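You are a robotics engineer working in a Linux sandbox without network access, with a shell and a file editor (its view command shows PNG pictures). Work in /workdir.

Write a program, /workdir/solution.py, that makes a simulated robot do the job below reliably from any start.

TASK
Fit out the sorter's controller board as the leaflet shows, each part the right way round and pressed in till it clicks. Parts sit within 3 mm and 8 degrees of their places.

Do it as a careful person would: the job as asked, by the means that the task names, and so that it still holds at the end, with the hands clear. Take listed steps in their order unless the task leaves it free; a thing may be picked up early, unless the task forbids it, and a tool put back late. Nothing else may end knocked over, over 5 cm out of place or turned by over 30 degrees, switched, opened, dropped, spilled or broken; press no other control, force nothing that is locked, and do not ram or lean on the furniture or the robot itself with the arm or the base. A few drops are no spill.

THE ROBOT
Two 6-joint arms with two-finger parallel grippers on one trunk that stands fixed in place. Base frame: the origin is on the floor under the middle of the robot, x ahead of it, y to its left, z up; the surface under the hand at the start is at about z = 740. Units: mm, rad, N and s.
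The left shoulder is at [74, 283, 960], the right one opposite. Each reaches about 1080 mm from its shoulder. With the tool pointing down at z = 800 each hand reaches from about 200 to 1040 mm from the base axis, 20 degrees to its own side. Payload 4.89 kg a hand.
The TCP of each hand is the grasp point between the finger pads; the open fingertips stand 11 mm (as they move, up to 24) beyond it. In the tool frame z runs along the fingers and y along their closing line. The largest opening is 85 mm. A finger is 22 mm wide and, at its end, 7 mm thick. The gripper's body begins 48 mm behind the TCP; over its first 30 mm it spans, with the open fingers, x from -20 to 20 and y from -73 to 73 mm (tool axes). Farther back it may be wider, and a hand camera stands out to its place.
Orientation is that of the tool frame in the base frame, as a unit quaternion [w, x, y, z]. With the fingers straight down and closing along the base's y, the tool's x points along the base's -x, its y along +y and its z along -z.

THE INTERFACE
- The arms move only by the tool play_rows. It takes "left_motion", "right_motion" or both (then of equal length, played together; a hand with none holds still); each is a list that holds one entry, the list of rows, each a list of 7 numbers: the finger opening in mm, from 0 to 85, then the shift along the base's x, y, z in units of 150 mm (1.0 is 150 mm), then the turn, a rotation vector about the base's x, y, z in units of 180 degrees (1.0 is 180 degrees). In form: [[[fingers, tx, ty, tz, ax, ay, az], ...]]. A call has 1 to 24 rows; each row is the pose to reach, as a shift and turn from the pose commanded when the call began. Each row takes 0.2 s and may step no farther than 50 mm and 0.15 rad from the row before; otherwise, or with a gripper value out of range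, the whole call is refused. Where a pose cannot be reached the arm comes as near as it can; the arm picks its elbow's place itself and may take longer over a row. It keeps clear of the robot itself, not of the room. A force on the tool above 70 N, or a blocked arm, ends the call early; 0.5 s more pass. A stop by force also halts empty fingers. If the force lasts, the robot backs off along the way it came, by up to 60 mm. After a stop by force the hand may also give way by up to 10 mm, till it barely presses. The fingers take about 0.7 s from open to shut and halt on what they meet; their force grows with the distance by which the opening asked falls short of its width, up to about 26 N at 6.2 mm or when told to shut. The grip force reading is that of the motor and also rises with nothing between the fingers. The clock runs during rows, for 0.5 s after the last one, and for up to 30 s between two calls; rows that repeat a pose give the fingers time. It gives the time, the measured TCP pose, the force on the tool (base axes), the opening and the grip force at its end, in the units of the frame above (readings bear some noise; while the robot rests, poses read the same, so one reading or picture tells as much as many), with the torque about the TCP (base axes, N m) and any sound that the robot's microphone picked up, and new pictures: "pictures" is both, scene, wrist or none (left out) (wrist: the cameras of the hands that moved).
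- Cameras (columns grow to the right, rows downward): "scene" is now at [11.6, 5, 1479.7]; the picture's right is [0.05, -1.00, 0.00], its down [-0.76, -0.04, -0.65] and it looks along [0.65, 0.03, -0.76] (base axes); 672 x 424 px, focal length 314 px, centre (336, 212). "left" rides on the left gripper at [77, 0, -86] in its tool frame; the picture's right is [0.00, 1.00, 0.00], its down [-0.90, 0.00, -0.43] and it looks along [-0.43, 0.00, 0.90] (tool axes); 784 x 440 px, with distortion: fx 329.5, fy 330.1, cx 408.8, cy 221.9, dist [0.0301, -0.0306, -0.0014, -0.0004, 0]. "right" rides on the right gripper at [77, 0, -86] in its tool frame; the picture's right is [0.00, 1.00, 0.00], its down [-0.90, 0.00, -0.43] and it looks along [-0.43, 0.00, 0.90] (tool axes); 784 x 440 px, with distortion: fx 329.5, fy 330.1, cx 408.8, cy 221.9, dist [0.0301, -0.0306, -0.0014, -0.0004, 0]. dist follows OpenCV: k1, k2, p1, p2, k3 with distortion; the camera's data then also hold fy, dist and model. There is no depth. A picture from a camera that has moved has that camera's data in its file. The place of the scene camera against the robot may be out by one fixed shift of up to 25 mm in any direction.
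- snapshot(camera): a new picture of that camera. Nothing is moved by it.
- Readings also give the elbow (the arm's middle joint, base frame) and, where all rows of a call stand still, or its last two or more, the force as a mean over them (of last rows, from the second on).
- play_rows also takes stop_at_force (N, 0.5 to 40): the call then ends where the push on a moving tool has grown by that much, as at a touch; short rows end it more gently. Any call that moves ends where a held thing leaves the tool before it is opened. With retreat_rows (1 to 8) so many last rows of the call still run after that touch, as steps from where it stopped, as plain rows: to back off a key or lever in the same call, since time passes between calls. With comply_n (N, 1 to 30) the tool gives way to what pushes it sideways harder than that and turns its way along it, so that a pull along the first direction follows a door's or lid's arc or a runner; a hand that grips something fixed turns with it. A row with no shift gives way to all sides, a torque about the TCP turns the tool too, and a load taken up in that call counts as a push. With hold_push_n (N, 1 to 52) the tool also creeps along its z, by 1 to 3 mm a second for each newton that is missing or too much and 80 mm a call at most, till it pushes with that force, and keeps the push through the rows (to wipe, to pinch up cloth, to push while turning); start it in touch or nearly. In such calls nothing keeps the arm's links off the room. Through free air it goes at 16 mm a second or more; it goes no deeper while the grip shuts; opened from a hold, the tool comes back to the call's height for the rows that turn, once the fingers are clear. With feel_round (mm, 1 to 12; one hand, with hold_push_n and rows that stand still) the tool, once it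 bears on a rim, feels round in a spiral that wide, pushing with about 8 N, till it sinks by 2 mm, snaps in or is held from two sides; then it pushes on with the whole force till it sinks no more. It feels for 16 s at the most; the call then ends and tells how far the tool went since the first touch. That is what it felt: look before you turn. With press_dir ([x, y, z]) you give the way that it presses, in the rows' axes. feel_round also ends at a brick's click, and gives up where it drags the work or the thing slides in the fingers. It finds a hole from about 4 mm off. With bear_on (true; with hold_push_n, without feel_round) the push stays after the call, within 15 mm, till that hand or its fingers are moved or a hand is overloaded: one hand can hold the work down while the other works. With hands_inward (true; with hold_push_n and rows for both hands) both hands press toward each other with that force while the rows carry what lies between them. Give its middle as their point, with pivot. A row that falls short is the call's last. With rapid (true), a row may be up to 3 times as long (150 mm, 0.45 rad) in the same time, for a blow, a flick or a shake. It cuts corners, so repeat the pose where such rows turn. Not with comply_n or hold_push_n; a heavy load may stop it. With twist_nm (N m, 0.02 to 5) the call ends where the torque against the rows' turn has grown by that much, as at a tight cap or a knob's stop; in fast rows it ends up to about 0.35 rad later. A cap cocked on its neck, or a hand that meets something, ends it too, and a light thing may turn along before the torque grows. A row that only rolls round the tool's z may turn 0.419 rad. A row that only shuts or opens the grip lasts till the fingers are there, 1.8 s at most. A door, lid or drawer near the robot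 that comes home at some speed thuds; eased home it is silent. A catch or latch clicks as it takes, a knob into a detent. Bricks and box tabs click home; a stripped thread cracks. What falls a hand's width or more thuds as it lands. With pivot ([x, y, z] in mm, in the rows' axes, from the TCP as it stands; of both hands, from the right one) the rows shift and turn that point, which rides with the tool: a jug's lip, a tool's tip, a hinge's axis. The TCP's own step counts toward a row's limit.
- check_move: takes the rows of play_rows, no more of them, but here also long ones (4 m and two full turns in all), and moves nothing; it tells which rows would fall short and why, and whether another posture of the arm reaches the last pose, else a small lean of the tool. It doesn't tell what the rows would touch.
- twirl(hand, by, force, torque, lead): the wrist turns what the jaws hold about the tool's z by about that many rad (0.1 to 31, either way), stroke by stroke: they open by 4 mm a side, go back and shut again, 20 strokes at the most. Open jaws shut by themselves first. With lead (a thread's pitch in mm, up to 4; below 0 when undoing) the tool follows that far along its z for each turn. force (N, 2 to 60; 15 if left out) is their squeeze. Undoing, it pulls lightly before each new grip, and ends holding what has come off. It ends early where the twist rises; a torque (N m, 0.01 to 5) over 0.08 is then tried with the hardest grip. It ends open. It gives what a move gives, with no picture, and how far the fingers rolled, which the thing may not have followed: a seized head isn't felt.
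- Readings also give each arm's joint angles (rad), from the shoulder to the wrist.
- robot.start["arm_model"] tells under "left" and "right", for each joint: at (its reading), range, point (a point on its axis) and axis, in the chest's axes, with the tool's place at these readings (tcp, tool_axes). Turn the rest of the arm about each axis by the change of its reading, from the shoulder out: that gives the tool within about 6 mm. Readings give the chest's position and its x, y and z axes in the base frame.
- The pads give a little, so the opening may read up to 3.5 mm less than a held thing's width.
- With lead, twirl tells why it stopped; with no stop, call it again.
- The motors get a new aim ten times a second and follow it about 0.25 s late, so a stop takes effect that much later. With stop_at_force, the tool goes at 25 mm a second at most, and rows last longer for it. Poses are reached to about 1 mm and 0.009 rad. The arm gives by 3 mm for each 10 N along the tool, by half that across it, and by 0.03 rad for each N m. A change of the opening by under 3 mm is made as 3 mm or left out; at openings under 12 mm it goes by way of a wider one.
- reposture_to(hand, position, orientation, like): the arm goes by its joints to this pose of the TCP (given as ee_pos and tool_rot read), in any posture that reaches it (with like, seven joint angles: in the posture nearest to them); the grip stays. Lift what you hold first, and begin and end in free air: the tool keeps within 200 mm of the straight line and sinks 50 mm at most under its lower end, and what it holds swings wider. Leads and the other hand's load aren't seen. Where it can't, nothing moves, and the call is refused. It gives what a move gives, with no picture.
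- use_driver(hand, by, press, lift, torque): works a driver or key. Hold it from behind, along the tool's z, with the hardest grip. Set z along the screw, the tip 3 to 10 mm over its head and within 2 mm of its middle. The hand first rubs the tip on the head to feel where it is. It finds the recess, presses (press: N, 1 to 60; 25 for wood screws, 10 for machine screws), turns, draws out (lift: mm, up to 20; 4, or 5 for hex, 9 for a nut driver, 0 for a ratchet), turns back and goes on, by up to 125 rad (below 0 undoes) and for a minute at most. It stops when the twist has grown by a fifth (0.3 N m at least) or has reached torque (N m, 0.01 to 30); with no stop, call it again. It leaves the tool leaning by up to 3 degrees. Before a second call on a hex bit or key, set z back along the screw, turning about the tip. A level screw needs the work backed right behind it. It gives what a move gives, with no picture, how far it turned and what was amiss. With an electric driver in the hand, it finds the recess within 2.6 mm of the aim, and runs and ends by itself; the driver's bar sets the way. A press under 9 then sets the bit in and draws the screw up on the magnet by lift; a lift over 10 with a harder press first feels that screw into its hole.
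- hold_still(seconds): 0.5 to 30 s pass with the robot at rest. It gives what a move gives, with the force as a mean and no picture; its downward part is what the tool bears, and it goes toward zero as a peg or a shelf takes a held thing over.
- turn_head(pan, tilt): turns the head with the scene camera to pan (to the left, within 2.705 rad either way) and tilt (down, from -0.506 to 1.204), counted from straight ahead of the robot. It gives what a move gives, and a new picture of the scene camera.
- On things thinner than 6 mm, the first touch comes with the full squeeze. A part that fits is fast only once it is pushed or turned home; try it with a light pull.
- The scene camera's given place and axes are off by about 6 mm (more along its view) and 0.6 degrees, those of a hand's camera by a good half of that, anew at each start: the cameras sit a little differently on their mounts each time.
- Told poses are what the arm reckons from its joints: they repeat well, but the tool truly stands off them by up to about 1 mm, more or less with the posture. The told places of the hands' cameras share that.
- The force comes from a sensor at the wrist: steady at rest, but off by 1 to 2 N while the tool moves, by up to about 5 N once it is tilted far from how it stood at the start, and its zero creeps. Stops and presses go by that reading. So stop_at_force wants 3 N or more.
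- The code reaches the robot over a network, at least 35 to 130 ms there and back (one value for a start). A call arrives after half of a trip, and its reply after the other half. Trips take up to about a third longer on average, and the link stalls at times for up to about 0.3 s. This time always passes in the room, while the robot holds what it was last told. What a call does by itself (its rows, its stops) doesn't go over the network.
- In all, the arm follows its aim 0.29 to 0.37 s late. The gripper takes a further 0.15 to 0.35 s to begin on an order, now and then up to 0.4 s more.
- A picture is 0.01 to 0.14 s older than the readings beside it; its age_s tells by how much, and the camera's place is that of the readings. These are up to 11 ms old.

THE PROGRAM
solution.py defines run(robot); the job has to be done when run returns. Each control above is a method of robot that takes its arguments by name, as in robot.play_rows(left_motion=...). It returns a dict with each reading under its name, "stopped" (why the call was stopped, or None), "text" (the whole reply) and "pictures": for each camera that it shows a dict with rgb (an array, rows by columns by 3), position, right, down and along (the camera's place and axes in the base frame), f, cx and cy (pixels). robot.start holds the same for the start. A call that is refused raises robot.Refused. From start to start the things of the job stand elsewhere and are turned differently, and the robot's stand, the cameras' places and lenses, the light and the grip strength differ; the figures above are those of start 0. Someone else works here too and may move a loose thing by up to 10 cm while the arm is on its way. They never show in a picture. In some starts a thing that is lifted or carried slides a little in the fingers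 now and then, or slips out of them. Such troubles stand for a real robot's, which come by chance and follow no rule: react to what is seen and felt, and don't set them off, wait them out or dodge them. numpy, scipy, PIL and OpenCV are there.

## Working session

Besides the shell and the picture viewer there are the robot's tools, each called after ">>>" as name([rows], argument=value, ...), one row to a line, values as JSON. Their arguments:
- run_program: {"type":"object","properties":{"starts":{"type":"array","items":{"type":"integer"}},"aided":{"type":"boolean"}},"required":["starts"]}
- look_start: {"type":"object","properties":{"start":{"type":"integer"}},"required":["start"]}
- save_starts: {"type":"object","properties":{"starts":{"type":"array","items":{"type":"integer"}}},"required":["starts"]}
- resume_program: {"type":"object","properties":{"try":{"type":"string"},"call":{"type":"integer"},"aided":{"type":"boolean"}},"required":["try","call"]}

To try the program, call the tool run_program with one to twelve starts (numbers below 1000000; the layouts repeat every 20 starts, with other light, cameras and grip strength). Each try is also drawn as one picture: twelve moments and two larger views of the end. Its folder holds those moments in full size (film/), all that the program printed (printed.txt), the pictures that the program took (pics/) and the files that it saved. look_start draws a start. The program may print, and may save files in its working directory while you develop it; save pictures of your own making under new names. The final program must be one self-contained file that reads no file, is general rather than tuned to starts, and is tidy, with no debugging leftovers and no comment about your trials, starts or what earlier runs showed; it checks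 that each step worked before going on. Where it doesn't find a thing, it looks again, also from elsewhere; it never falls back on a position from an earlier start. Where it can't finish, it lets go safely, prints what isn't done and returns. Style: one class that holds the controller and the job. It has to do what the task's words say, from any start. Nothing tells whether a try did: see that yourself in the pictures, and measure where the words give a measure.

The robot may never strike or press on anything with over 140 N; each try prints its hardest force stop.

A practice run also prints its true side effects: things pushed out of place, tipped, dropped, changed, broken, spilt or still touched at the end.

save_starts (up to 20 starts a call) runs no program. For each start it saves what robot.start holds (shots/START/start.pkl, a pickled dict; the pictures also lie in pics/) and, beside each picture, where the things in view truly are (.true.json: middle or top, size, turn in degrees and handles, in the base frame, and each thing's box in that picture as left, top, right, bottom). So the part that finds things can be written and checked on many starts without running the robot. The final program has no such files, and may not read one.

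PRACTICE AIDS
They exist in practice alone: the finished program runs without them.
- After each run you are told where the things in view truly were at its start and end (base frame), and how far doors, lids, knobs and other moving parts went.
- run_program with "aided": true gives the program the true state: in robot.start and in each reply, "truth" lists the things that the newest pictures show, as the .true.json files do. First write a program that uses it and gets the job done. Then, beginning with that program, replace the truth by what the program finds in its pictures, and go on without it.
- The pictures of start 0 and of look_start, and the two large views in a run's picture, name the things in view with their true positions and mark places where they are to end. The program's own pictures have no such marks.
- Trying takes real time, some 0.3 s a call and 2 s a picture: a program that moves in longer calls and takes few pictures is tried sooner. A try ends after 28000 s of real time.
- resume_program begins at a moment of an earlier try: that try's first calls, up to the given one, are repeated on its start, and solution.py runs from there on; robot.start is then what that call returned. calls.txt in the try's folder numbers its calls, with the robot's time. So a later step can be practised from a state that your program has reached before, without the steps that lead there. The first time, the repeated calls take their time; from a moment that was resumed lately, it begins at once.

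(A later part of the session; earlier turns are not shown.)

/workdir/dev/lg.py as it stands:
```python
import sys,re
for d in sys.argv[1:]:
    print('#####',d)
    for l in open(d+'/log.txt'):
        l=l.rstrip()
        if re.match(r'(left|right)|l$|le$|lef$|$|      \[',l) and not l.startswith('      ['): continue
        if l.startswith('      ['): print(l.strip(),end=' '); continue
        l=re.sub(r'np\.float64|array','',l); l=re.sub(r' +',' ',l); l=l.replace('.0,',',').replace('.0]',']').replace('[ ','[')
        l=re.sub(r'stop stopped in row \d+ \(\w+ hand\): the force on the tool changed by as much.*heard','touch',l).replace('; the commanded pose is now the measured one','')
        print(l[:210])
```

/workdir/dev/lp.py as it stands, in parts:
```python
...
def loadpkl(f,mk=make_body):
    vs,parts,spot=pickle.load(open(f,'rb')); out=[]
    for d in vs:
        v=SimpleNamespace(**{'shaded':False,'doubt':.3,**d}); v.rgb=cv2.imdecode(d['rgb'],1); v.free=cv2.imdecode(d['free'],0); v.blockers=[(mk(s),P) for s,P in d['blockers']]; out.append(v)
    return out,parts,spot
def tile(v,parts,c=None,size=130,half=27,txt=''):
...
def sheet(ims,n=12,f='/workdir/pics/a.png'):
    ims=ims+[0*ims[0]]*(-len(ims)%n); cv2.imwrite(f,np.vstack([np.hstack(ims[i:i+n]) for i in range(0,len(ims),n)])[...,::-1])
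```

```bash
cd /workdir && cat src/a_geo.py src/c_kit.py
```

```text
"""Fits out the sorter's controller board.

The hand cameras are calibrated on the board itself. Each part is then found by fitting its
model to the pictures, picked up, passed to the other hand if it lies on its side, measured
once more in the fingers and pressed into its socket till it clicks.

Lengths are in mm. The kit's frame has its origin on the mat under the board's middle, x to
the right and y away from the reader. A part's frame has its origin where it meets its socket.
"""
import functools
import itertools
import math
from types import SimpleNamespace

import cv2
import numpy as np
from scipy.optimize import least_squares
from scipy.spatial import ConvexHull
from scipy.spatial.transform import Rotation


def changed(record, **values):
    return SimpleNamespace(**{**vars(record), **values})


# ---------------------------------------------------------------- poses

def frame(rot=None, at=(0, 0, 0)):
    """A 4 x 4 pose."""
    pose = np.eye(4)
    if rot is not None:
        pose[:3, :3] = rot
    pose[:3, 3] = at
    return pose


def shift(x, y, z):
    return frame(None, (x, y, z))


def turn(axis, degrees):
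    i, j = {'x': (1, 2), 'y': (2, 0), 'z': (0, 1)}[axis]
    pose, c, s = np.eye(4), math.cos(math.radians(degrees)), math.sin(math.radians(degrees))
    pose[[i, i, j, j], [i, j, i, j]] = c, -s, s, c
    return pose


def inverse(pose):
    return frame(pose[:3, :3].T, -pose[:3, :3].T @ pose[:3, 3])


def apply(pose, points):
    return np.asarray(points, float) @ pose[:3, :3].T + pose[:3, 3]


def nudge(steps):
    """The pose for a step of three shifts and a rotation vector, or the poses for many."""
    steps = np.asarray(steps, float)
    poses = np.tile(np.eye(4), (*steps.shape[:-1], 1, 1))
    poses[..., :3, :3] = Rotation.from_rotvec(steps[..., 3:]).as_matrix()
    poses[..., :3, 3] = steps[..., :3]
    return poses


def step_of(pose):
    return np.r_[pose[:3, 3], Rotation.from_matrix(pose[:3, :3]).as_rotvec()]


def unit(v):
    return v / (np.linalg.norm(v, axis=-1, keepdims=True) + 1e-12)


def apart(a, b):
    """How many millimetres and degrees lie between two poses."""
    step = step_of(inverse(a) @ b)
    return np.linalg.norm(step[:3]), math.degrees(np.linalg.norm(step[3:]))


def swing(a, b):
    """The rotation vector that takes direction a to direction b by the shortest way."""
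    normal = np.cross(a, b)
    return unit(normal) * math.atan2(np.linalg.norm(normal), np.dot(a, b))


# ---------------------------------------------------------------- solids

def prism(outline, z0, z1, colour):
    return np.array(outline, float), z0, z1, colour


def box(x, y, dx, dy, z0, z1, colour=None):
    signs = ((-1, -1), (1, -1), (1, 1), (-1, 1))
    return prism([(x + a * dx / 2, y + b * dy / 2) for a, b in signs], z0, z1, colour)


def rod(x, y, diameter, z0, z1, colour=None, sides=12):
    a = np.arange(sides) * 2 * math.pi / sides
    return prism(np.c_[x + diameter / 2 * np.cos(a), y + diameter / 2 * np.sin(a)], z0, z1, colour)


def keyed(x, y, dx, dy, cut, z0, z1, colour):
    """A box whose two front corners are cut off."""
    a, b = dx / 2, dy / 2
    outline = [(-a, cut - b), (cut - a, -b), (a - cut, -b), (a, cut - b), (a, b), (-a, b)]
    return prism(np.add(outline, (x, y)), z0, z1, colour)


def corners_of(solid):
    outline, z0, z1, _ = solid
    return np.vstack([np.c_[outline, np.full(len(outline), z)] for z in (z0, z1)])


def make_body(solids):
    """A union of upright convex prisms, each given by its planes: the sides, the bottom and the top."""
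    normals, offsets, first = [], [], []
    for outline, z0, z1, _ in solids:
        sides = unit((np.roll(outline, -1, 0) - outline)[:, ::-1] * (1, -1))
        first.append(len(normals))
        normals += [(*side, 0) for side in sides] + [(0, 0, -1), (0, 0, 1)]
        offsets += [*(sides * outline).sum(1), -z0, z1]
    corners = np.vstack([corners_of(solid) for solid in solids])
    low, high = corners.min(0), corners.max(0)
    return SimpleNamespace(solids=solids, normals=np.array(normals), offsets=np.array(offsets), first=first,
                           corners=corners, low=low, high=high, middle=(low + high) / 2)


def make_shape(solids, pitch):
    """A body with points along its edges at about that pitch."""
    shape, ends, faces, smooth = make_body(solids), [], [], []
    for solid, base in zip(solids, shape.first):
        low, high = np.split(corners_of(solid), 2)
        n = len(low)
        for i in range(n):
            j = (i + 1) % n
            ends += [(high[i], high[j]), (low[i], low[j]), (low[j], high[j])]
            faces += [(base + i, base + n + 1), (base + i, base + n), (base + i, base + j)]
            smooth += [False, False, n > 8]
    ends = np.array(ends)
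    span = ends[:, 1] - ends[:, 0]
    length = np.linalg.norm(span, axis=1)
    count = np.where(length < 0.3, 0, np.maximum(1, np.round(length / pitch))).astype(int)
    edge = np.repeat(np.arange(len(count)), count)
    along = np.concatenate([(np.arange(n) + 0.5) / n for n in count if n])
    points, sides = ends[edge, 0] + along[:, None] * span[edge], shape.normals[np.array(faces)[edge]]
    bare = (distance(shape, points + 0.04 * sides[:, 0] - 0.1 * sides[:, 1]) > 0) \
        | (distance(shape, points + 0.04 * sides[:, 1] - 0.1 * sides[:, 0]) > 0)
    edge = edge[bare]
    shape.points, shape.sides, shape.tangents = points[bare], sides[bare], unit(span[edge])
    shape.lengths, shape.smooth = length[edge] / count[edge], np.array(smooth)[edge]
    return shape


def skin(body, pitch):
    """Points spread over a body's surface at about that pitch, with their normals, areas and colours."""
    def spread(length):
        count = max(1, round(length / pitch))
        return (np.arange(count) + 0.5) / count

    rows = []
    for (outline, z0, z1, colour), base in zip(body.solids, body.first):
        n, low, size = len(outline), outline.min(0), np.ptp(outline, axis=0)
        every = max(1, round(pitch / np.linalg.norm(outline[1] - outline[0]))) if n > 8 else 1
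        for i in range(0, n, every):
            a, span = outline[i], outline[(i + 1) % n] - outline[i]
            cells = list(itertools.product(spread(np.linalg.norm(span)), spread(z1 - z0)))
            area = every * np.linalg.norm(span) * (z1 - z0) / len(cells)
            rows += [((*(a + s * span), z0 + t * (z1 - z0)), body.normals[base + i], area, colour) for s, t in cells]
        cells = low + size * np.array(list(itertools.product(*map(spread, size))))
        within = cells[(cells @ body.normals[base:base + n, :2].T < body.offsets[base:base + n]).all(1)]
        rows += [((*cell, z), (0, 0, way), size.prod() / len(cells), colour)
                 for cell in within for z, way in ((z0, -1), (z1, 1))]
    points, normals, areas, colours = map(np.array, zip(*rows))
    bare = (distance(body, points + 0.05 * normals) > 0) & (areas > 0.1 * pitch ** 2)
    return points[bare], normals[bare], areas[bare], colours[bare]


def distance(shape, points):
    """About how far points lie outside a shape; negative inside."""
    heights = points @ shape.normals.T - shape.offsets
    return np.maximum.reduceat(heights, shape.first, axis=-1).min(-1)


def cast(shape, starts, ends):
    """How far (0 to 1) along each segment a shape is met; inf where it isn't."""
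    a = (np.atleast_2d(starts) @ shape.normals.T - shape.offsets).astype(np.float32)
    b = (np.atleast_2d(ends) @ shape.normals.T - shape.offsets).astype(np.float32)
    with np.errstate(divide='ignore', invalid='ignore'):
        t = a / (a - b)
    enter = np.maximum.reduceat(np.where(a > 0, np.where(b > 0, np.float32(2), t), np.float32(0)), shape.first, axis=1)
    leave = np.minimum.reduceat(np.where(b > 0, t, np.float32(1)), shape.first, axis=1)
    return np.where(enter < np.minimum(leave, 1), enter, np.inf).min(1)


def visible(shape, eye):
    """Indices of the shape's edge points that show from eye."""
    facing = np.einsum('nkj,nj->nk', shape.sides, unit(eye - shape.points)) > 0.02
    index = np.flatnonzero(np.where(shape.smooth, facing[:, 0] != facing[:, 1], facing.any(1)))
    lift = np.where(facing[index, :, None], 0.06, -0.03) * shape.sides[index]
    return index[np.isinf(cast(shape, shape.points[index] + lift.sum(1), eye))]


# ---------------------------------------------------------------- pictures

def blurred(image, sigma):
    return cv2.GaussianBlur(image.astype(np.float32), (0, 0), sigma)


def make_view(picture):
    """A picture with its lens, its camera's pose (right, down, along) and the things known to be in the way."""
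    u, _, v = np.linalg.svd(np.array([picture[k] for k in ('right', 'down', 'along')], float).T)
    rgb = np.ascontiguousarray(picture['rgb'], np.uint8)
    return SimpleNamespace(rgb=rgb, free=np.ones(rgb.shape[:2], np.uint8), pose=frame(u @ v, picture['position']),
                           focal=np.array([picture['f'], picture.get('fy', picture['f'])]),
                           centre=np.array([picture['cx'], picture['cy']]) - 0.5,
                           lens=np.array(picture.get('dist', np.zeros(5)), float),
                           tint=np.zeros(2), shaded=False, doubt=0.3, blockers=[])


def past(view, blockers):
    """The same view with these bodies, each at its pose, in the way as well."""
    return changed(view, blockers=view.blockers + blockers)


def pixels(view, local):
    """Pixels of points given in the camera's axes."""
    depth = np.maximum(local[..., 2], 1.0)
    x, y = local[..., 0] / depth, local[..., 1] / depth
    r = np.minimum(x * x + y * y, 2.4)
    k1, k2, p1, p2, k3 = view.lens.astype(local.dtype)
    gain = 1 + r * (k1 + r * (k2 + r * k3))
    u = x * gain + 2 * p1 * x * y + p2 * (r + 2 * x * x)
    v = y * gain + 2 * p2 * x * y + p1 * (r + 2 * y * y)
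    return (np.stack([u, v], -1) * view.focal + view.centre).astype(local.dtype)


def project(view, points):
    return pixels(view, apply(inverse(view.pose), points))


def sample(view, points):
    """The colours at a grid of points, and which of the points the picture shows."""
    local = apply(inverse(view.pose), points).astype(np.float32)
    uv = pixels(view, local)
    shown = (cv2.remap(view.free, uv, None, cv2.INTER_NEAREST) > 0) \
        & (np.hypot(local[..., 0], local[..., 1]) < 1.5 * local[..., 2])
    return cv2.remap(view.rgb, uv, None, cv2.INTER_CUBIC, borderMode=cv2.BORDER_REPLICATE), shown


def blank(view, solids, pose):
    """Leave out of a picture all that these solids cover."""
    for solid in solids:
        corners = apply(inverse(view.pose) @ pose, corners_of(solid))
        local = np.vstack([share * corners[:, None] + (1 - share) * corners for share in np.linspace(0, 0.5, 12)])
        local = local[np.hypot(local[..., 0], local[..., 1]) < 2.2 * local[..., 2]]
        if len(local):
            cv2.fillConvexPoly(view.free, cv2.convexHull(np.round(pixels(view, local)).astype(np.int32)), 0)


def shows(view, points, margin=3):
    """Which points lie within the picture and behind nothing known."""
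    uv = project(view, points)
    shown = ((uv > margin) & (uv < np.array(view.rgb.shape[1::-1]) - 1 - margin)).all(-1)
    u, v = np.round(uv[shown]).astype(int).T
    shown[shown] = view.free[v, u] > 0
    for shape, pose in view.blockers:
        back = inverse(pose)
        shown[shown] = np.isinf(cast(shape, apply(back, points[shown]), apply(back, view.pose[:3, 3])))
    return shown


def find_edges(view, points, tangents, reach):
    """Search across a model's edges for the picture's.

    Gives for each point the pixels that it moves across its edge per millimetre in x, y and z,
    the pixels that it is off, and a weight."""
    uv = project(view, points)
    low = np.maximum(uv.min(0) - reach - 6, 0).astype(int)
    high = (uv.max(0) + reach + 7).astype(int)
    smooth = blurred(view.rgb[low[1]:high[1], low[0]:high[0]], 0.7)
    normal = unit((project(view, points + 0.1 * tangents) - uv)[:, ::-1] * (1, -1))
    lever = np.stack([((project(view, points + 0.01 * axis) - uv) * normal).sum(1) / 0.01 for axis in np.eye(3)], 1)
    offsets = np.arange(-reach - 0.5, reach + 0.6, 0.5)
    grid = (uv[:, None] - low + offsets[None, :, None] * normal[:, None]).astype(np.float32)
    gx, gy = (cv2.remap(cv2.Scharr(smooth, cv2.CV_32F, 1 - k, k) / 32, grid, None, cv2.INTER_LINEAR) for k in (0, 1))
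    nx, ny = normal[:, 0, None, None], normal[:, 1, None, None]
    across = np.linalg.norm(gx * nx + gy * ny, axis=2)
    power = np.maximum(across - 0.7 * np.linalg.norm(gy * nx - gx * ny, axis=2), 0)[:, 1:-1]
    left, mid, right = across[:, :-2], across[:, 1:-1], across[:, 2:]
    power = np.where((mid >= left) & (mid > right), power, 0)
    best = (power / (power + 12) * np.exp(-0.5 * (offsets[1:-1] / (0.6 * reach)) ** 2)).argmax(1)
    left, mid, right, power = (a[np.arange(len(uv)), best] for a in (left, mid, right, power))
    fine = np.clip(0.25 * (left - right) / np.minimum(left - 2 * mid + right, -1e-3), -0.5, 0.5)
    return lever, offsets[best + 1] + fine, np.clip((power - 2) / 8, 0, 1)


def fit_edges(shape, pose, views, reaches, slack):
    """Move a shape till its edges lie on those of the pictures.

    slack tells how far it is likely to be off, along and about its own axes. Gives the pose, the share of
    edges found, and how far from that pose each view, whose own place is in some doubt, sees it."""
    first, centred, drifts = pose, shift(*shape.middle), np.zeros((len(views), 3))
    prior = np.diag(np.r_[slack, np.repeat([view.doubt for view in views], 3)] ** -2.0)
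    for reach in reaches:
        rows = [np.zeros((1, len(prior) + 2))]
        for view, drift, which in zip(views, drifts, np.eye(len(views))):
            seen = shift(*drift) @ pose
            index = visible(shape, apply(inverse(seen), view.pose[:3, 3]))
            index = index[shows(view, apply(seen, shape.points[index]), reach + 2)]
            if len(index):
                points, tangents = shape.points[index], shape.tangents[index] @ pose[:3, :3].T
                lever, gap, weight = find_edges(view, apply(seen, points), tangents, reach)
                own = lever @ pose[:3, :3]
                rows.append(np.c_[own, np.cross(points - shape.middle, own), np.kron(which, lever), gap, weight])
        rows = np.vstack(rows)
        slope, gap, weight, step = rows[:, :-2], rows[:, -2], rows[:, -1], np.zeros(len(prior))
        moved = np.r_[step_of(inverse(first @ centred) @ pose @ centred), drifts.ravel()]
        for width in (1, 0.5, 0.3, 0.3, 0.3):
            trusted = slope.T * (0.3 * weight / (1 + ((gap - slope @ step) / (width * reach)) ** 2) ** 2)
            step = np.linalg.solve(trusted @ slope + prior, trusted @ gap - prior @ moved)
        pose, drifts = pose @ centred @ nudge(step[:6]) @ inverse(centred), drifts + step[6:].reshape(-1, 3)
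    return pose, float((weight * np.exp(-0.5 * (gap - slope @ step) ** 2)).mean()), drifts


# ---------------------------------------------------------------- finding the kit

PAINT = {'table': (75, 125, 105), 'mat': (140, 145, 160), 'pink': (215, 170, 180), 'board': (35, 110, 60),
         'black': (45, 45, 48), 'green': (80, 165, 90), 'steel': (190, 190, 190), 'hole': (20, 25, 20)}


def plane_points(half, grain):
    x, y = np.meshgrid(*(np.arange(-h, h + grain / 2, grain) for h in half))
    return np.stack([x, y, 0 * x], -1)


def contrast(rgb, shown):
    """Local contrast of brightness and colour, which light and lens leave much the same."""
    r, g, b = np.moveaxis(np.log(rgb.astype(np.float32) + 20), -1, 0)
    layers = np.dstack([(r + g + b) / 4, g - r, g - b]) * shown[..., None]
    return (layers - blurred(layers, 12) / (blurred(shown, 12)[..., None] + 1e-3)) * shown[..., None]


def draw_kit(eye, half, grain):
    """The kit as seen from eye, laid out in the plane of its board."""
    size = plane_points(half, grain).shape[:2]
    drawing = np.full((*size, 3), PAINT['table'], np.uint8)
    for outline, z0, z1, colour in [MAT] + HOLDER_SOLIDS + BOARD.solids:
        ends = [eye[:2] + (outline - eye[:2]) * (eye[2] - BOARD_TOP) / (eye[2] - z) for z in (z0, z1)]
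        for points, shade in ((np.vstack(ends), 0.6), (ends[1], 1.0)):
            hull = cv2.convexHull(np.round((points + half) / grain * 16).astype(np.int32))
            cv2.fillConvexPoly(drawing, hull, [shade * c for c in PAINT[colour]], cv2.LINE_AA, 4)
    return contrast(drawing, np.ones(size, bool))


def match_kit(view, guess, half, play, grain, turns, lifts):
    """Slide a drawing of the kit over the picture; gives the kit's pose and how well it fits."""
    drawing = draw_kit(apply(inverse(guess), view.pose[:3, 3]), half, grain)
    grid = plane_points(np.add(half, play), grain) + (0, 0, BOARD_TOP)
    best = (guess, -1.0)
    for degrees, lift in itertools.product(turns, lifts):
        pose = guess @ shift(0, 0, lift) @ turn('z', degrees)
        seen = contrast(*sample(view, apply(pose, grid)))
        _, score, _, (u, v) = cv2.minMaxLoc(cv2.matchTemplate(seen, drawing, cv2.TM_CCORR_NORMED))
        if score > best[1]:
            best = (pose @ shift(u * grain - play, v * grain - play, 0), score)
    return best


def sight_board(view, guess, play):
    """The kit's pose from one close picture of its board, and the share of its edges found."""
    pose, _ = match_kit(view, guess, (160, 104), play, 2, (-4, -2, 0, 2, 4), range(-24, 25, 8))
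    pose, _ = match_kit(view, pose, (160, 104), 5, 1, (-1, 0, 1), range(-6, 7, 2))
    return fit_edges(BOARD, pose, [view], (4, 3, 3, 2, 2, 1.5), (5, 5, 5, 0.02, 0.02, 0.02))[:2]


def solve_mount(sightings, mount):
    """Where a camera truly sits on its hand, and where the kit stands as that arm reckons.

    Each sighting is the tool's pose and the kit's pose in the camera's axes."""
    kit = sightings[0][0] @ mount @ sightings[0][1]
    noise = np.array([0.12, 0.12, 0.2, 0.0015, 0.0015, 0.001])
    slack = np.repeat([6.0, 0.01, 30.0, 0.05], 3)

    def misfit(x):
        errors = [step_of(inverse(tool @ mount @ nudge(x[:6]) @ seen) @ kit @ nudge(x[6:])) for tool, seen in sightings]
        return np.r_[(errors / noise).ravel(), x / slack]

    x = least_squares(misfit, np.zeros(12), x_scale=slack).x
    return mount @ nudge(x[:6]), kit @ nudge(x[6:])
```

```bash
cd /workdir && cat dev/seg.py dev/v1.py dev/lp.py dev/dbg.py; python dev/seg.py 013_start57 8,9 | cut -c1-220
```

```text
import sys,subprocess,re
out=subprocess.run(['python','/workdir/dev/lg.py',f'/workdir/runs/{sys.argv[1]}'],capture_output=True,text=True).stdout
out=re.sub(r'np\.float32\((.*?)\)',r'\1',out)
segs=re.split(r'(?=== \d+ )',out); idx=sys.argv[2].split(','); a,b=(int(x) for x in sys.argv[3:5]) if len(sys.argv)>3 else (0,99)
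for s in [s for s in segs if s.startswith('==') and s.split()[1] in idx][a:b]:
    s=re.sub(r' F \[.*?\]','',s); s=re.sub(r' touch None\n','',s); s=s.replace('-0.','0.').replace('0. ','0 ').replace('(','').replace(')','').replace("'",'')
    print(re.sub(r' +',' ',s),end='')
from lp import *
ims=[]
for f in sys.argv[2:]:
    vs,parts,spot=loadpkl(f)
    for v in vs:
        ims.append(tile(v,parts,None if parts else spot,int(sys.argv[1]),txt=f.split('start')[1][:8])); ims.append(tile(v,[],middle_of(parts[0]) if parts else spot,int(sys.argv[1])))
sheet(ims,1400//int(sys.argv[1])//2*2)
from core import *
import glob,re,sys
def loadpkl(f,mk=make_body):
    vs,parts,spot=pickle.load(open(f,'rb')); out=[]
    for d in vs:
        v=SimpleNamespace(**{'shaded':False,'doubt':.3,**d}); v.rgb=cv2.imdecode(d['rgb'],1); v.free=cv2.imdecode(d['free'],0); v.blockers=[(mk(s),P) for s,P in d['blockers']]; out.append(v)
    return out,parts,spot
def tile(v,parts,c=None,size=130,half=27,txt=''):
    c=middle_of(parts[0]) if c is None else c
    if parts and parts[0].name in('processor','display'): half*=1.5
    uv=project(v,np.array(c,float)); h=half*v.focal[0]/apply(inverse(v.pose),c)[2]
    M=np.array([[size/2/h,0,size/2-uv[0]*size/2/h],[0,size/2/h,size/2-uv[1]*size/2/h]])
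    im=cv2.warpAffine(v.rgb,M,(size,size),flags=cv2.INTER_CUBIC); im=(255*(im/max(60,np.percentile(im,98))).clip(0,1)**.7).astype(np.uint8)
    for p in parts:
        sh=SHAPES[p.name]; i=visible(sh,apply(inverse(p.pose),v.pose[:3,3])); pts=apply(p.pose,sh.points[i]); pts=pts[shows(v,pts)]
        for u,w in np.round(project(v,pts)@M[:,:2].T+M[:,2]).astype(int):
            if 0<=u<size and 0<=w<size: im[w,u]=(255,255,0)
    cv2.putText(im,txt,(2,10),0,.38,(255,0,255)); return im
def sheet(ims,n=12,f='/workdir/pics/a.png'):
    ims=ims+[0*ims[0]]*(-len(ims)%n); cv2.imwrite(f,np.vstack([np.hstack(ims[i:i+n]) for i in range(0,len(ims),n)])[...,::-1])
import pickle
np.set_printoptions(suppress=True,linewidth=200)
_N=[0]
def dbg(*a):
    with open('log.txt','a') as f: print(*a,file=f)
def show(tag,views,parts,spot=None):
    _N[0]+=1; ims=[]
    for v in views:
        c=middle_of(parts[0]) if parts else spot; half=40 if parts and parts[0].name in('processor','display') else 27; size=150
        uv=project(v,np.array(c,float)); h=half*v.focal[0]/apply(inverse(v.pose),c)[2]
        M=np.array([[size/2/h,0,size/2-uv[0]*size/2/h],[0,size/2/h,size/2-uv[1]*size/2/h]])
        im=cv2.warpAffine(v.rgb,M,(size,size),flags=cv2.INTER_CUBIC); im=(255*(im/max(60,np.percentile(im,98))).clip(0,1)**.7).astype(np.uint8)
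        for p in parts:
            sh=SHAPES[p.name]; i=visible(sh,apply(inverse(p.pose),v.pose[:3,3])); pts=apply(p.pose,sh.points[i]); pts=pts[shows(v,pts)]
            for u,w in np.round(project(v,pts)@M[:,:2].T+M[:,2]).astype(int):
                if 0<=u<size and 0<=w<size: im[w,u]=(255,255,0)
        cv2.putText(im,f'{_N[0]} {tag}',(2,10),0,.38,(255,0,255)); ims.append(im)
    cv2.imwrite(f'd{_N[0]:03d}_{tag}.png',np.hstack(ims)[...,::-1]); dbg(f'      [{_N[0]}]')
    pickle.dump(([dict(vars(v),rgb=cv2.imencode('.png',v.rgb)[1],free=cv2.imencode('.png',v.free)[1],blockers=[(b.solids,P) for b,P in v.blockers]) for v in views],parts,spot),open(f'd{_N[0]:03d}_{tag}.pkl','wb'))
== 8 yellow fuse t=536
 near [-327. -95. 3.] [yellow fuse, 0.72, [-327, -94, 2], short plug, 0.63, [-348, -45, -1], knob, 0.47, [-301, -107, 10], knob, 0.4, [-289, -108, 10]]
[39] plan lay down left hold 2.7 gap 30 tips [0 -2. 17.4] [0 -1. 0.07] False
 pre 0.81 [0.4 0.3 0.3]
[40] down arrived True short -2.8 room 0.4
 grasp left width 20.2 / 20.0
== 8 yellow fuse t=569
 near [-70 -229. -5.] [yellow fuse, 0.83, [-70, -228, -5]]
[41] plan hand over left hold 2.8 gap 29 tips [0 -2.1 -5. ] [0 -1. 0.02] 4.4, [0., 0., 9.]
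 pre 0.86 [0.1 0.4 0.2]
[42] down arrived False short -1.7 room 0.5
 grasp left width 19.1 / 19.0
 held left yellow fuse q 0.82 moved [0 -1. 0.3 -1.7 0 0 ]
[43] take [0 0 9.] [0.8 0 0.5]
 grasp right width 6.1 / 6.0
 held right yellow fuse q 0.72 moved [0.1 0 0.1 0 0.2 0 ]
[44] aim board 0.80 [0.23 0.54 0.06 0.01]
[45] push [0.4 0.4 5.6] False
 stop stopped in row 4 right hand: it sank and bears again, or is held from two sides heard snap
 felt [0.1 0.2 -8.4] True
== 9 red fuse t=621
 near [269. 222. -3.] [long plug, 0.77, [333, 181, 3], red fuse, 0.71, [269, 229, -5]]
[46] plan hand over right hold 3.0 gap 29 tips [0 -1.4 -3.6] [0 -1. 0.06] 4.1, [0., 0., 11.]
 pre 0.00 [0 0 0.]
[47] !! the red fuse has moved
== 9 red fuse t=633
 near [269. 229. -5.] [long plug, 0.78, [333, 181, 3]]
[48] wider [red fuse, 0.71, [340, 222, -5]]
 near [340 222. -5.] [red fuse, 0.75, [340, 221, -5], long plug, 0.55, [332, 182, -0]]
[49] plan hand over right hold 2.2 gap 29 tips [0 -1.5 -3.6] [0 -1. 0.05] 4.1, [0., 0., 11.]
 pre 0.76 [0.1 0.1 0 ]
[50] down arrived True short -1.1 room 0.7
 grasp right width 19.1 / 19.0
 held right red fuse q 0.78 moved [0 -1.7 0.6 -5.2 0 0 ]
[51] held right red fuse q 0.68 moved [0 0.8 0.2 3.1 0 0 ]
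[52] take [0 0 11.] [0 0.5 0.2]
 grasp left width 20.2 / 20.0
 held left red fuse q 0.64 moved [0 0.8 0.1 25.9 0 0 ]
[53] aim board 0.78 [0.41 0.31 0.25 0.03]
[54] first [0.1 2. 4.9] False
 push [0.2 3.7 -2.3] False
 stop stopped in row 4 left hand: it sank and bears again, or is held from two sides heard None
 felt [0.1 7. -13.4] False
 stop None heard pop
 held left red fuse q 0.29 moved [0 -3.5 11.4 -30.6 0 0 ]
[55] aim board 0.66 [0.19 0.08 0.29 0.03]
[56] first [0.2 0.2 0.8] False
 push [0.2 0.4 -1. ] False
 felt [0.9 -1.6 -2.3] False
 held left red fuse q 0.41 moved [0 -2.3 3.2 -4. 0 0 ]
[57] !! the red fuse cannot be pressed in as it is held
== 9 red fuse t=764
 near [-70 -224. 0.] [red fuse, 0.57, [-70, -223, -5]]
[58] plan hand over left hold 2.8 gap 29 tips [0 -2.1 -5. ] [0 -1. 0.02] 4.4, [0., 0., 9.]
 pre 0.68 [0.1 0.3 0.2]
[59] down arrived True short -1.7 room 0.5
 grasp left width 19.1 / 19.0
 held left red fuse q 0.47 moved [0 0.6 0.2 0.3 0 0 ]
[60] take [0 0 9.] [0.5 0.2 0.1]
 grasp right width 6.1 / 6.0
 held right red fuse q 0.65 moved [0.3 0 0.1 0 0.2 0 ]
[61] aim board 0.78 [0.27 0.37 0.26 0.04]
[62] first [0.1 0.7 5. ] False
 touch snap
 push [0.3 1.2 1.4] True
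 stop None heard pop
```

```bash
cd /workdir && ls runs/013_start57 | head -30; ls runs/013_start57/film; sed -n 1,5p runs/013_start57/calls.txt; grep -n -i "pop" runs/*/log.txt | head -40; cat runs/013_start57/printed.txt | tail -40
```

```text
calls.txt
d001_loc.pkl
d001_loc.png
d002_pre.pkl
d002_pre.png
d003_held.pkl
d003_held.png
d004_aim.pkl
d004_aim.png
d005_loc.pkl
d005_loc.png
d006_pre.pkl
d006_pre.png
d007_held.pkl
d007_held.png
d008_aim.pkl
d008_aim.png
d009_loc.pkl
d009_loc.png
d010_pre.pkl
d010_pre.png
d011_held.pkl
d011_held.png
d012_held.pkl
d012_held.png
d013_aim.pkl
d013_aim.png
d014_loc.pkl
d014_loc.png
d015_pre.pkl
00_0s.png
01_71s.png
02_107s.png
03_141s.png
04_202s.png
05_291s.png
06_405s.png
07_563s.png
08_785s.png
09_920s.png
10_1080s.png
11_1247s.png
1 2.7 s play_rows
2 6.5 s play_rows
3 10.6 s play_rows
4 14.9 s play_rows
5 18.8 s play_rows
runs/013_start57/log.txt:211:   stop None heard pop
runs/013_start57/log.txt:242:   stop None heard pop
Setback: the red fuse has moved.
Setback: the red fuse cannot be pressed in as it is held.
All parts are fitted.
```

```bash
cd /workdir/dev && OMP_NUM_THREADS=1 python v1.py 170 ../runs/013_start57/d05[0-7]*.pkl ../runs/013_start57/d06[01]*.pkl ../runs/013_start57/d06[2-6]*aim.pkl; grep -n -A28 "^== 9 red fuse t=764" ../runs/013_start57/log.txt | cut -c1-200
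```

```text
223:== 9 red fuse t=764
224-  near [ -70. -224.   -0.] [('red fuse', 0.57, [-70.0, -223.0, -5.0])]
225-      [58]
226-  plan hand over left hold 2.8 gap 29 tips [ 0.  -2.1 -5. ] [ 0.   -1.   -0.02] (np.float64(4.4), array([-0.,  0.,  9.]))
227-  pre 0.68 [-0.1 -0.3 -0.2]
228-      [59]
229-  down arrived True short -1.7 room 0.5 F [0.7, 0.3, 3.5]
230-  grasp left width 19.1 / 19.0 F [0.5, 0.0, 0.1]
231-  held left red fuse q 0.47 moved [-0.  -0.6  0.2  0.3  0.  -0. ]
232-      [60]
233-  take [-0.  0.  9.] [0.5 0.2 0.1]
234-  grasp right width 6.1 / 6.0 F [-0.3, -1.1, -0.7]
235-  held right red fuse q 0.65 moved [-0.3 -0.   0.1  0.   0.2  0. ]
236-      [61]
237-  aim board 0.78 [-0.27  0.37  0.26  0.04]
238-      [62]
239-  first [-0.1  0.7  5. ] F [-3.3, -2.5, 13.2] False
240-   stop stopped in row 7 (right hand): the force on the tool changed by as much as was asked; the commanded pose now lies on the row's line, as far along as the tool got heard snap
241-  push [0.3 1.2 1.4] F [-0.8, -0.9, -6.8] True
242-   stop None heard pop
243-== 10 purple fuse t=814
244-  near [211.  42.   3.] [('buzzer', 0.81, [162.0, 92.0, 10.0]), ('purple fuse', 0.68, [211.0, 42.0, 3.0])]
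245-      [63]
246-  plan lay down right hold 2.8 gap 30 tips [ 0.  -1.3 15.9] [ 0.   -1.   -0.05] False
247-  pre 0.70 [ 0.  -0.2 -0.1]
248-      [64]
249-  down arrived True short -0.0 room 1.9 F [0.0, -0.6, -0.1]
250-  grasp right width 20.2 / 20.0 F [-0.3, -0.9, 0.1]
251-   stop stopped in row 10 (right hand): the force on the tool changed by as much as was asked; the commanded pose now lies on the row's line, as far along as the tool got heard None
```

View /workdir/pics/a.png

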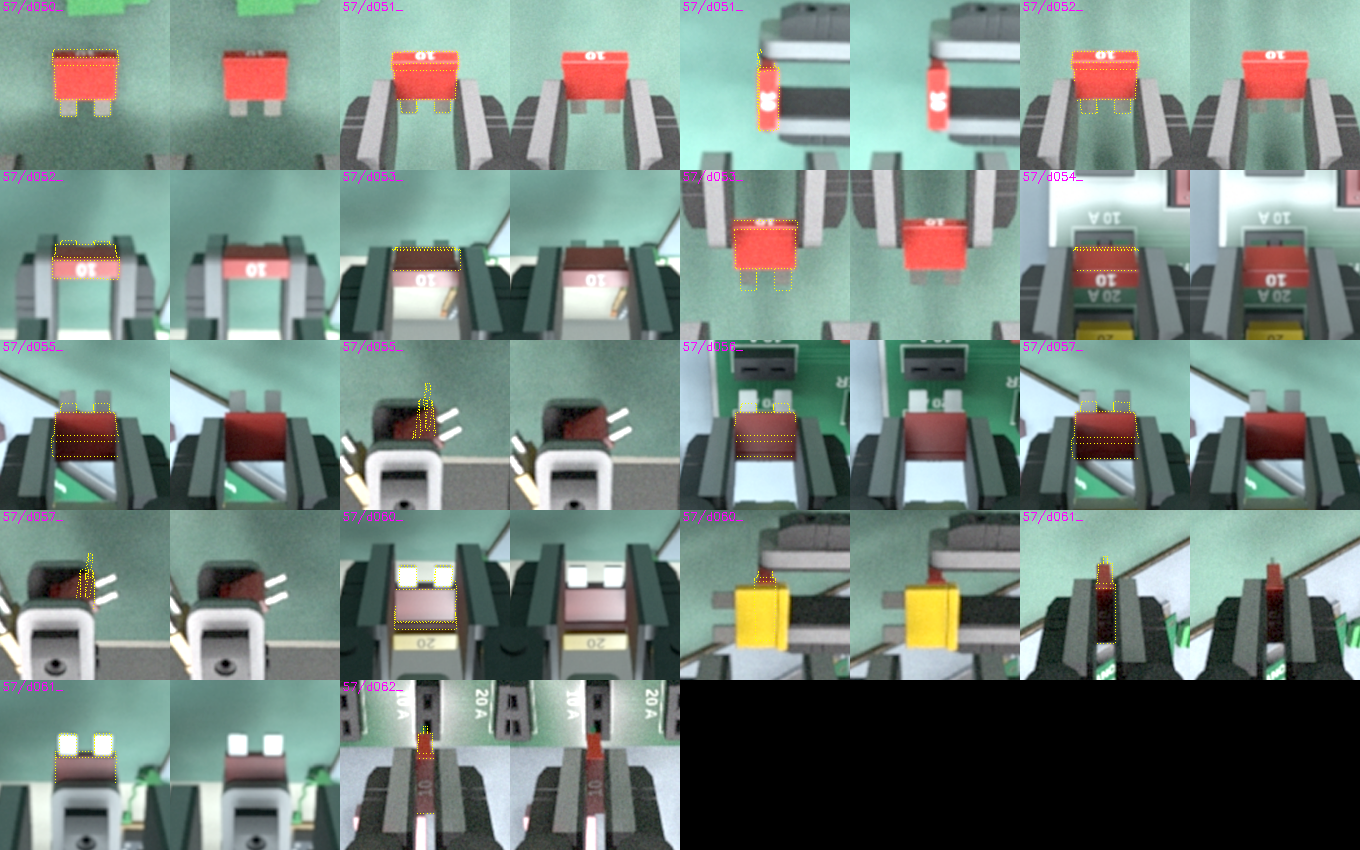

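```bash
cd /workdir && ls runs/013_start57 | grep -v "^d0"; ls runs/013_start57/pics | tail -5; ls runs/*.png 2>/dev/null | tail -3; cd dev;  OMP_NUM_THREADS=1 python - <<'E'
from lp import *
import glob
fs=sorted(glob.glob('../runs/013_start57/d0[67]*aim.pkl'))
print(fs)
ims=[]
for f in fs[:4]:
    vs,parts,spot=loadpkl(f)
    ims.append(tile(vs[0],[],np.array([110,28,25.]),340,55,txt=f[-12:]))
sheet(ims,4)
E
```

```text
calls.txt
film
film.png
log.txt
pics
printed.txt
solution.py
510_left.png
510_right.json
510_right.png
514_right.json
514_right.png
['../runs/013_start57/d062_aim.pkl', '../runs/013_start57/d069_aim.pkl', '../runs/013_start57/d074_aim.pkl', '../runs/013_start57/d079_aim.pkl']
```

View /workdir/pics/a.png

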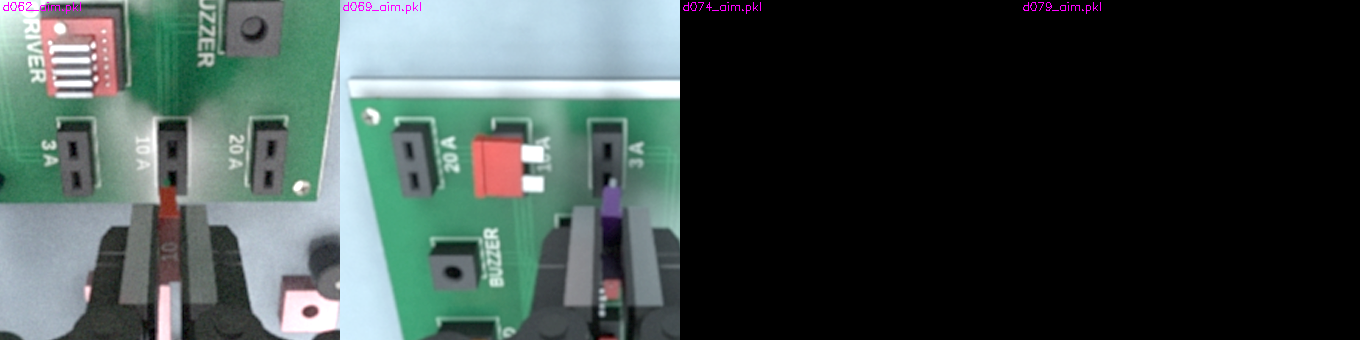

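```bash
cd /workdir && grep -h -E "^  (push|felt).*True" runs/013_*/log.txt | sed 's/[][,]/ /g' | awk '{print $1, $4, $8}' | python -c "
import sys,numpy as np
r=[l.split() for l in sys.stdin]
for k in ('push','felt'):
    a=np.array([[float(x[1]),float(x[2])] for x in r if x[0]==k]); print(k,len(a)); print(np.percentile(a,[0,2,10,50,90,98,100],axis=0).T)
"; grep -h -E "^  (push).*True" runs/013_*/log.txt | sed 's/[][,]/ /g' | awk '$8<0' | head -30; python dev/seg.py 013_start43 15 | cut -c1-260
```

```text
push 136
[[-1.2  -0.9  -0.5   0.2   0.8   1.23  2.2 ]
 [-6.8  -0.9   0.7  16.   18.4  19.63 20.4 ]]
felt 63
[[-8.6   -8.476 -2.9   -0.1    0.98   3.976  4.6  ]
 [ 0.1    0.824  1.12   2.1    3.2    4.276  4.6  ]]
  push   0.4 -0.7  0.6  F  -2.4  0.9  -0.2  True
  push  0.2 0.1 0.1  F  -1.5  0.3  -2.6  True
  push  0.3 0.  0.9  F  -1.7  0.7  -0.3  True
  push  -0.1  0.  -0.1  F  -0.2  1.3  -2.3  True
  push  0.3 1.2 1.4  F  -0.8  -0.9  -6.8  True
== 15 knob t=1070
 near [129. 134. 8.] [buzzer, 0.65, [187, 112, 10], knob, 0.64, [129, 134, 8]]
[79] plan press right hold 3.4 gap 30 tips [0 0 11.] [0 0 -1.] False
 pre 0.80 [0.1 0.2 0.1]
[80] down arrived True short 0.3 room 10.9
 grasp right width 19.8 / 19.9
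 held right knob q 0.58 moved [0 0 0 0 0.2 0 ]
[81] stop stopped in row 14 right hand: the held thing left the tool heard None
 SLIP at [92. -49. 87.] t 1109.5
 !! the knob slipped out of the fingers
== 15 knob t=1110
 near [92. -49. 8.] [knob, 0.44, [71, -63, 22]]
[82] plan press right hold 3.0 gap 30 tips [0 0 11.] [0 0 -1.] False
 pre 0.37 [0 0.1 0 ]
[83] down arrived True short 0.2 room 6.9
 grasp right width 22.1 / 19.9
 stop stopped in row 3 right hand: the held thing left the tool heard None
 SLIP at [70 -65. 57.] t 1128.5
 !! the knob slipped out of the fingers
== 15 knob t=1128
 near [70 -65. 8.] [knob, 0.44, [68, -63, 21]]
[84] plan lay down right hold 4.2 gap 30 tips [5.6 0 5.1] [0.31 0 0.95] False
 pre 0.43 [0.2 0 0.1]
[85] down arrived True short 0.5 room 1.5
 grasp right width 25.3 / 19.9
 !! the fingers did not get the knob as planned
== 15 knob t=1152
 near [68. -63. 21.] [knob, 0.43, [69, -63, 21]]
[86] plan press right hold 3.0 gap 30 tips [0.8 0 11.1] [0.26 0 0.97] False
 pre 0.49 [0.2 0 0 ]
[87] down arrived True short 0.4 room 4.0
 grasp right width 17.3 / 19.9
 held right knob q 0.34 moved [-1.1 0 9. 0 -14.8 0 ]
[88] !! the knob cannot be pressed in as it is held
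== 15 knob t=1195
 near [70 -227. 9.] [knob, 0.47, [70, -227, 1]]
[89] plan press right hold 3.0 gap 30 tips [0.8 0 11.1] [0.26 0 0.97] False
 pre 0.29 [0 0.1 0.1]
[90] !! the knob has moved
== 15 knob t=1204
 near [70 -227. 1.] [knob, 0.46, [70, -227, 2]]
[91] plan lay down right hold 4.7 gap 30 tips [1.9 0 0.6] [0.06 0 -1. ] False
 pre 0.34 [0.1 0.1 0 ]
[92] down arrived True short 0.5 room 2.0
 grasp right width 25.3 / 19.9
 !! the fingers did not get the knob as planned
== 15 knob t=1227
 near [70 -227. 2.] []
[93] survey [knob, 0.56, [179, 297, 4], knob, 0.51, [70, -227, 1], knob, 0.49, [403, -123, 4], knob, 0.48, [-410, 50, 3], knob, 0.46, [404, -12, 3], knob, 0.44, [177, 189, 3], 
 !! a place to look at is out of reach
== 15 knob t=1267
 near [70 -227. 1.] [knob, 0.47, [70, -225, 2]]
[94] plan press right hold 2.6 gap 30 tips [0 0 11.] [0 0 -1.] False
 pre 0.27 [0.2 0 0.1]
[95] !! the knob has moved
== 15 knob t=1289
 near [403. -123. 4.] [knob, 0.28, [413, -123, 1]]
[96] near [-410 50 3.] [knob, 0.36, [-412, 50, 1], knob, 0.27, [-424, 91, 2]]
[97] near [70 -225. 2.] [knob, 0.46, [70, -226, 1]]
[98] plan press right hold 2.6 gap 30 tips [0.8 0 11.1] [0.26 0 0.97] False
 pre 0.40 [0 0.4 0.1]
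[99] down arrived True short 0.5 room 9.4
 grasp right width 17.3 / 19.9
 held right knob q 0.31 moved [1.2 0 6.4 0 -18.4 0 ]
[100] !! the knob cannot be pressed in as it is held
== 15 knob t=1347
 near [70 -228. 7.] [knob, 0.46, [68, -225, 1]]
[101] plan lay down right hold 4.7 gap 30 tips [1.3 -1.3 0.5] [0.03 0.03 -1. ] False
 pre 0.29 [0 0.1 0 ]
[102] !! the knob has moved
== 15 knob t=1366
 near [404. -12. 3.] [knob, 0.43, [416, -47, 3], knob, 0.26, [415, -6, 5]]
[103] plan hand over right hold 3.0 gap 30 tips [0 -4.3 -2.3] [0 -1. 0.07] 3.4, [0., 0., 11.]
 pre 0.29 [0 0 0.]
[104] !! the knob has moved
== 15 knob t=1382
 near [68. -225. 1.] []
[105] near [177. 189. 3.] [knob, 0.39, [177, 193, 4]]
[106] near [-17. -6. 40.] [knob, 0.49, [-23, -5, 42]]
[107] plan hand over left hold 3.7 gap 30 tips [0 -8.7 -1. ] [0 0.98 0.19] 3.1, [0., 0., 12.]
 pre 0.12 [0 0 0.]
[108] !! the knob has moved
```

```bash
cd /workdir/dev && OMP_NUM_THREADS=1 python v1.py 115 ../runs/013_start43/d079*.pkl ../runs/013_start43/d08[1-9]*.pkl ../runs/013_start43/d09[0-28-9]*.pkl
```

```text
(no output)
```

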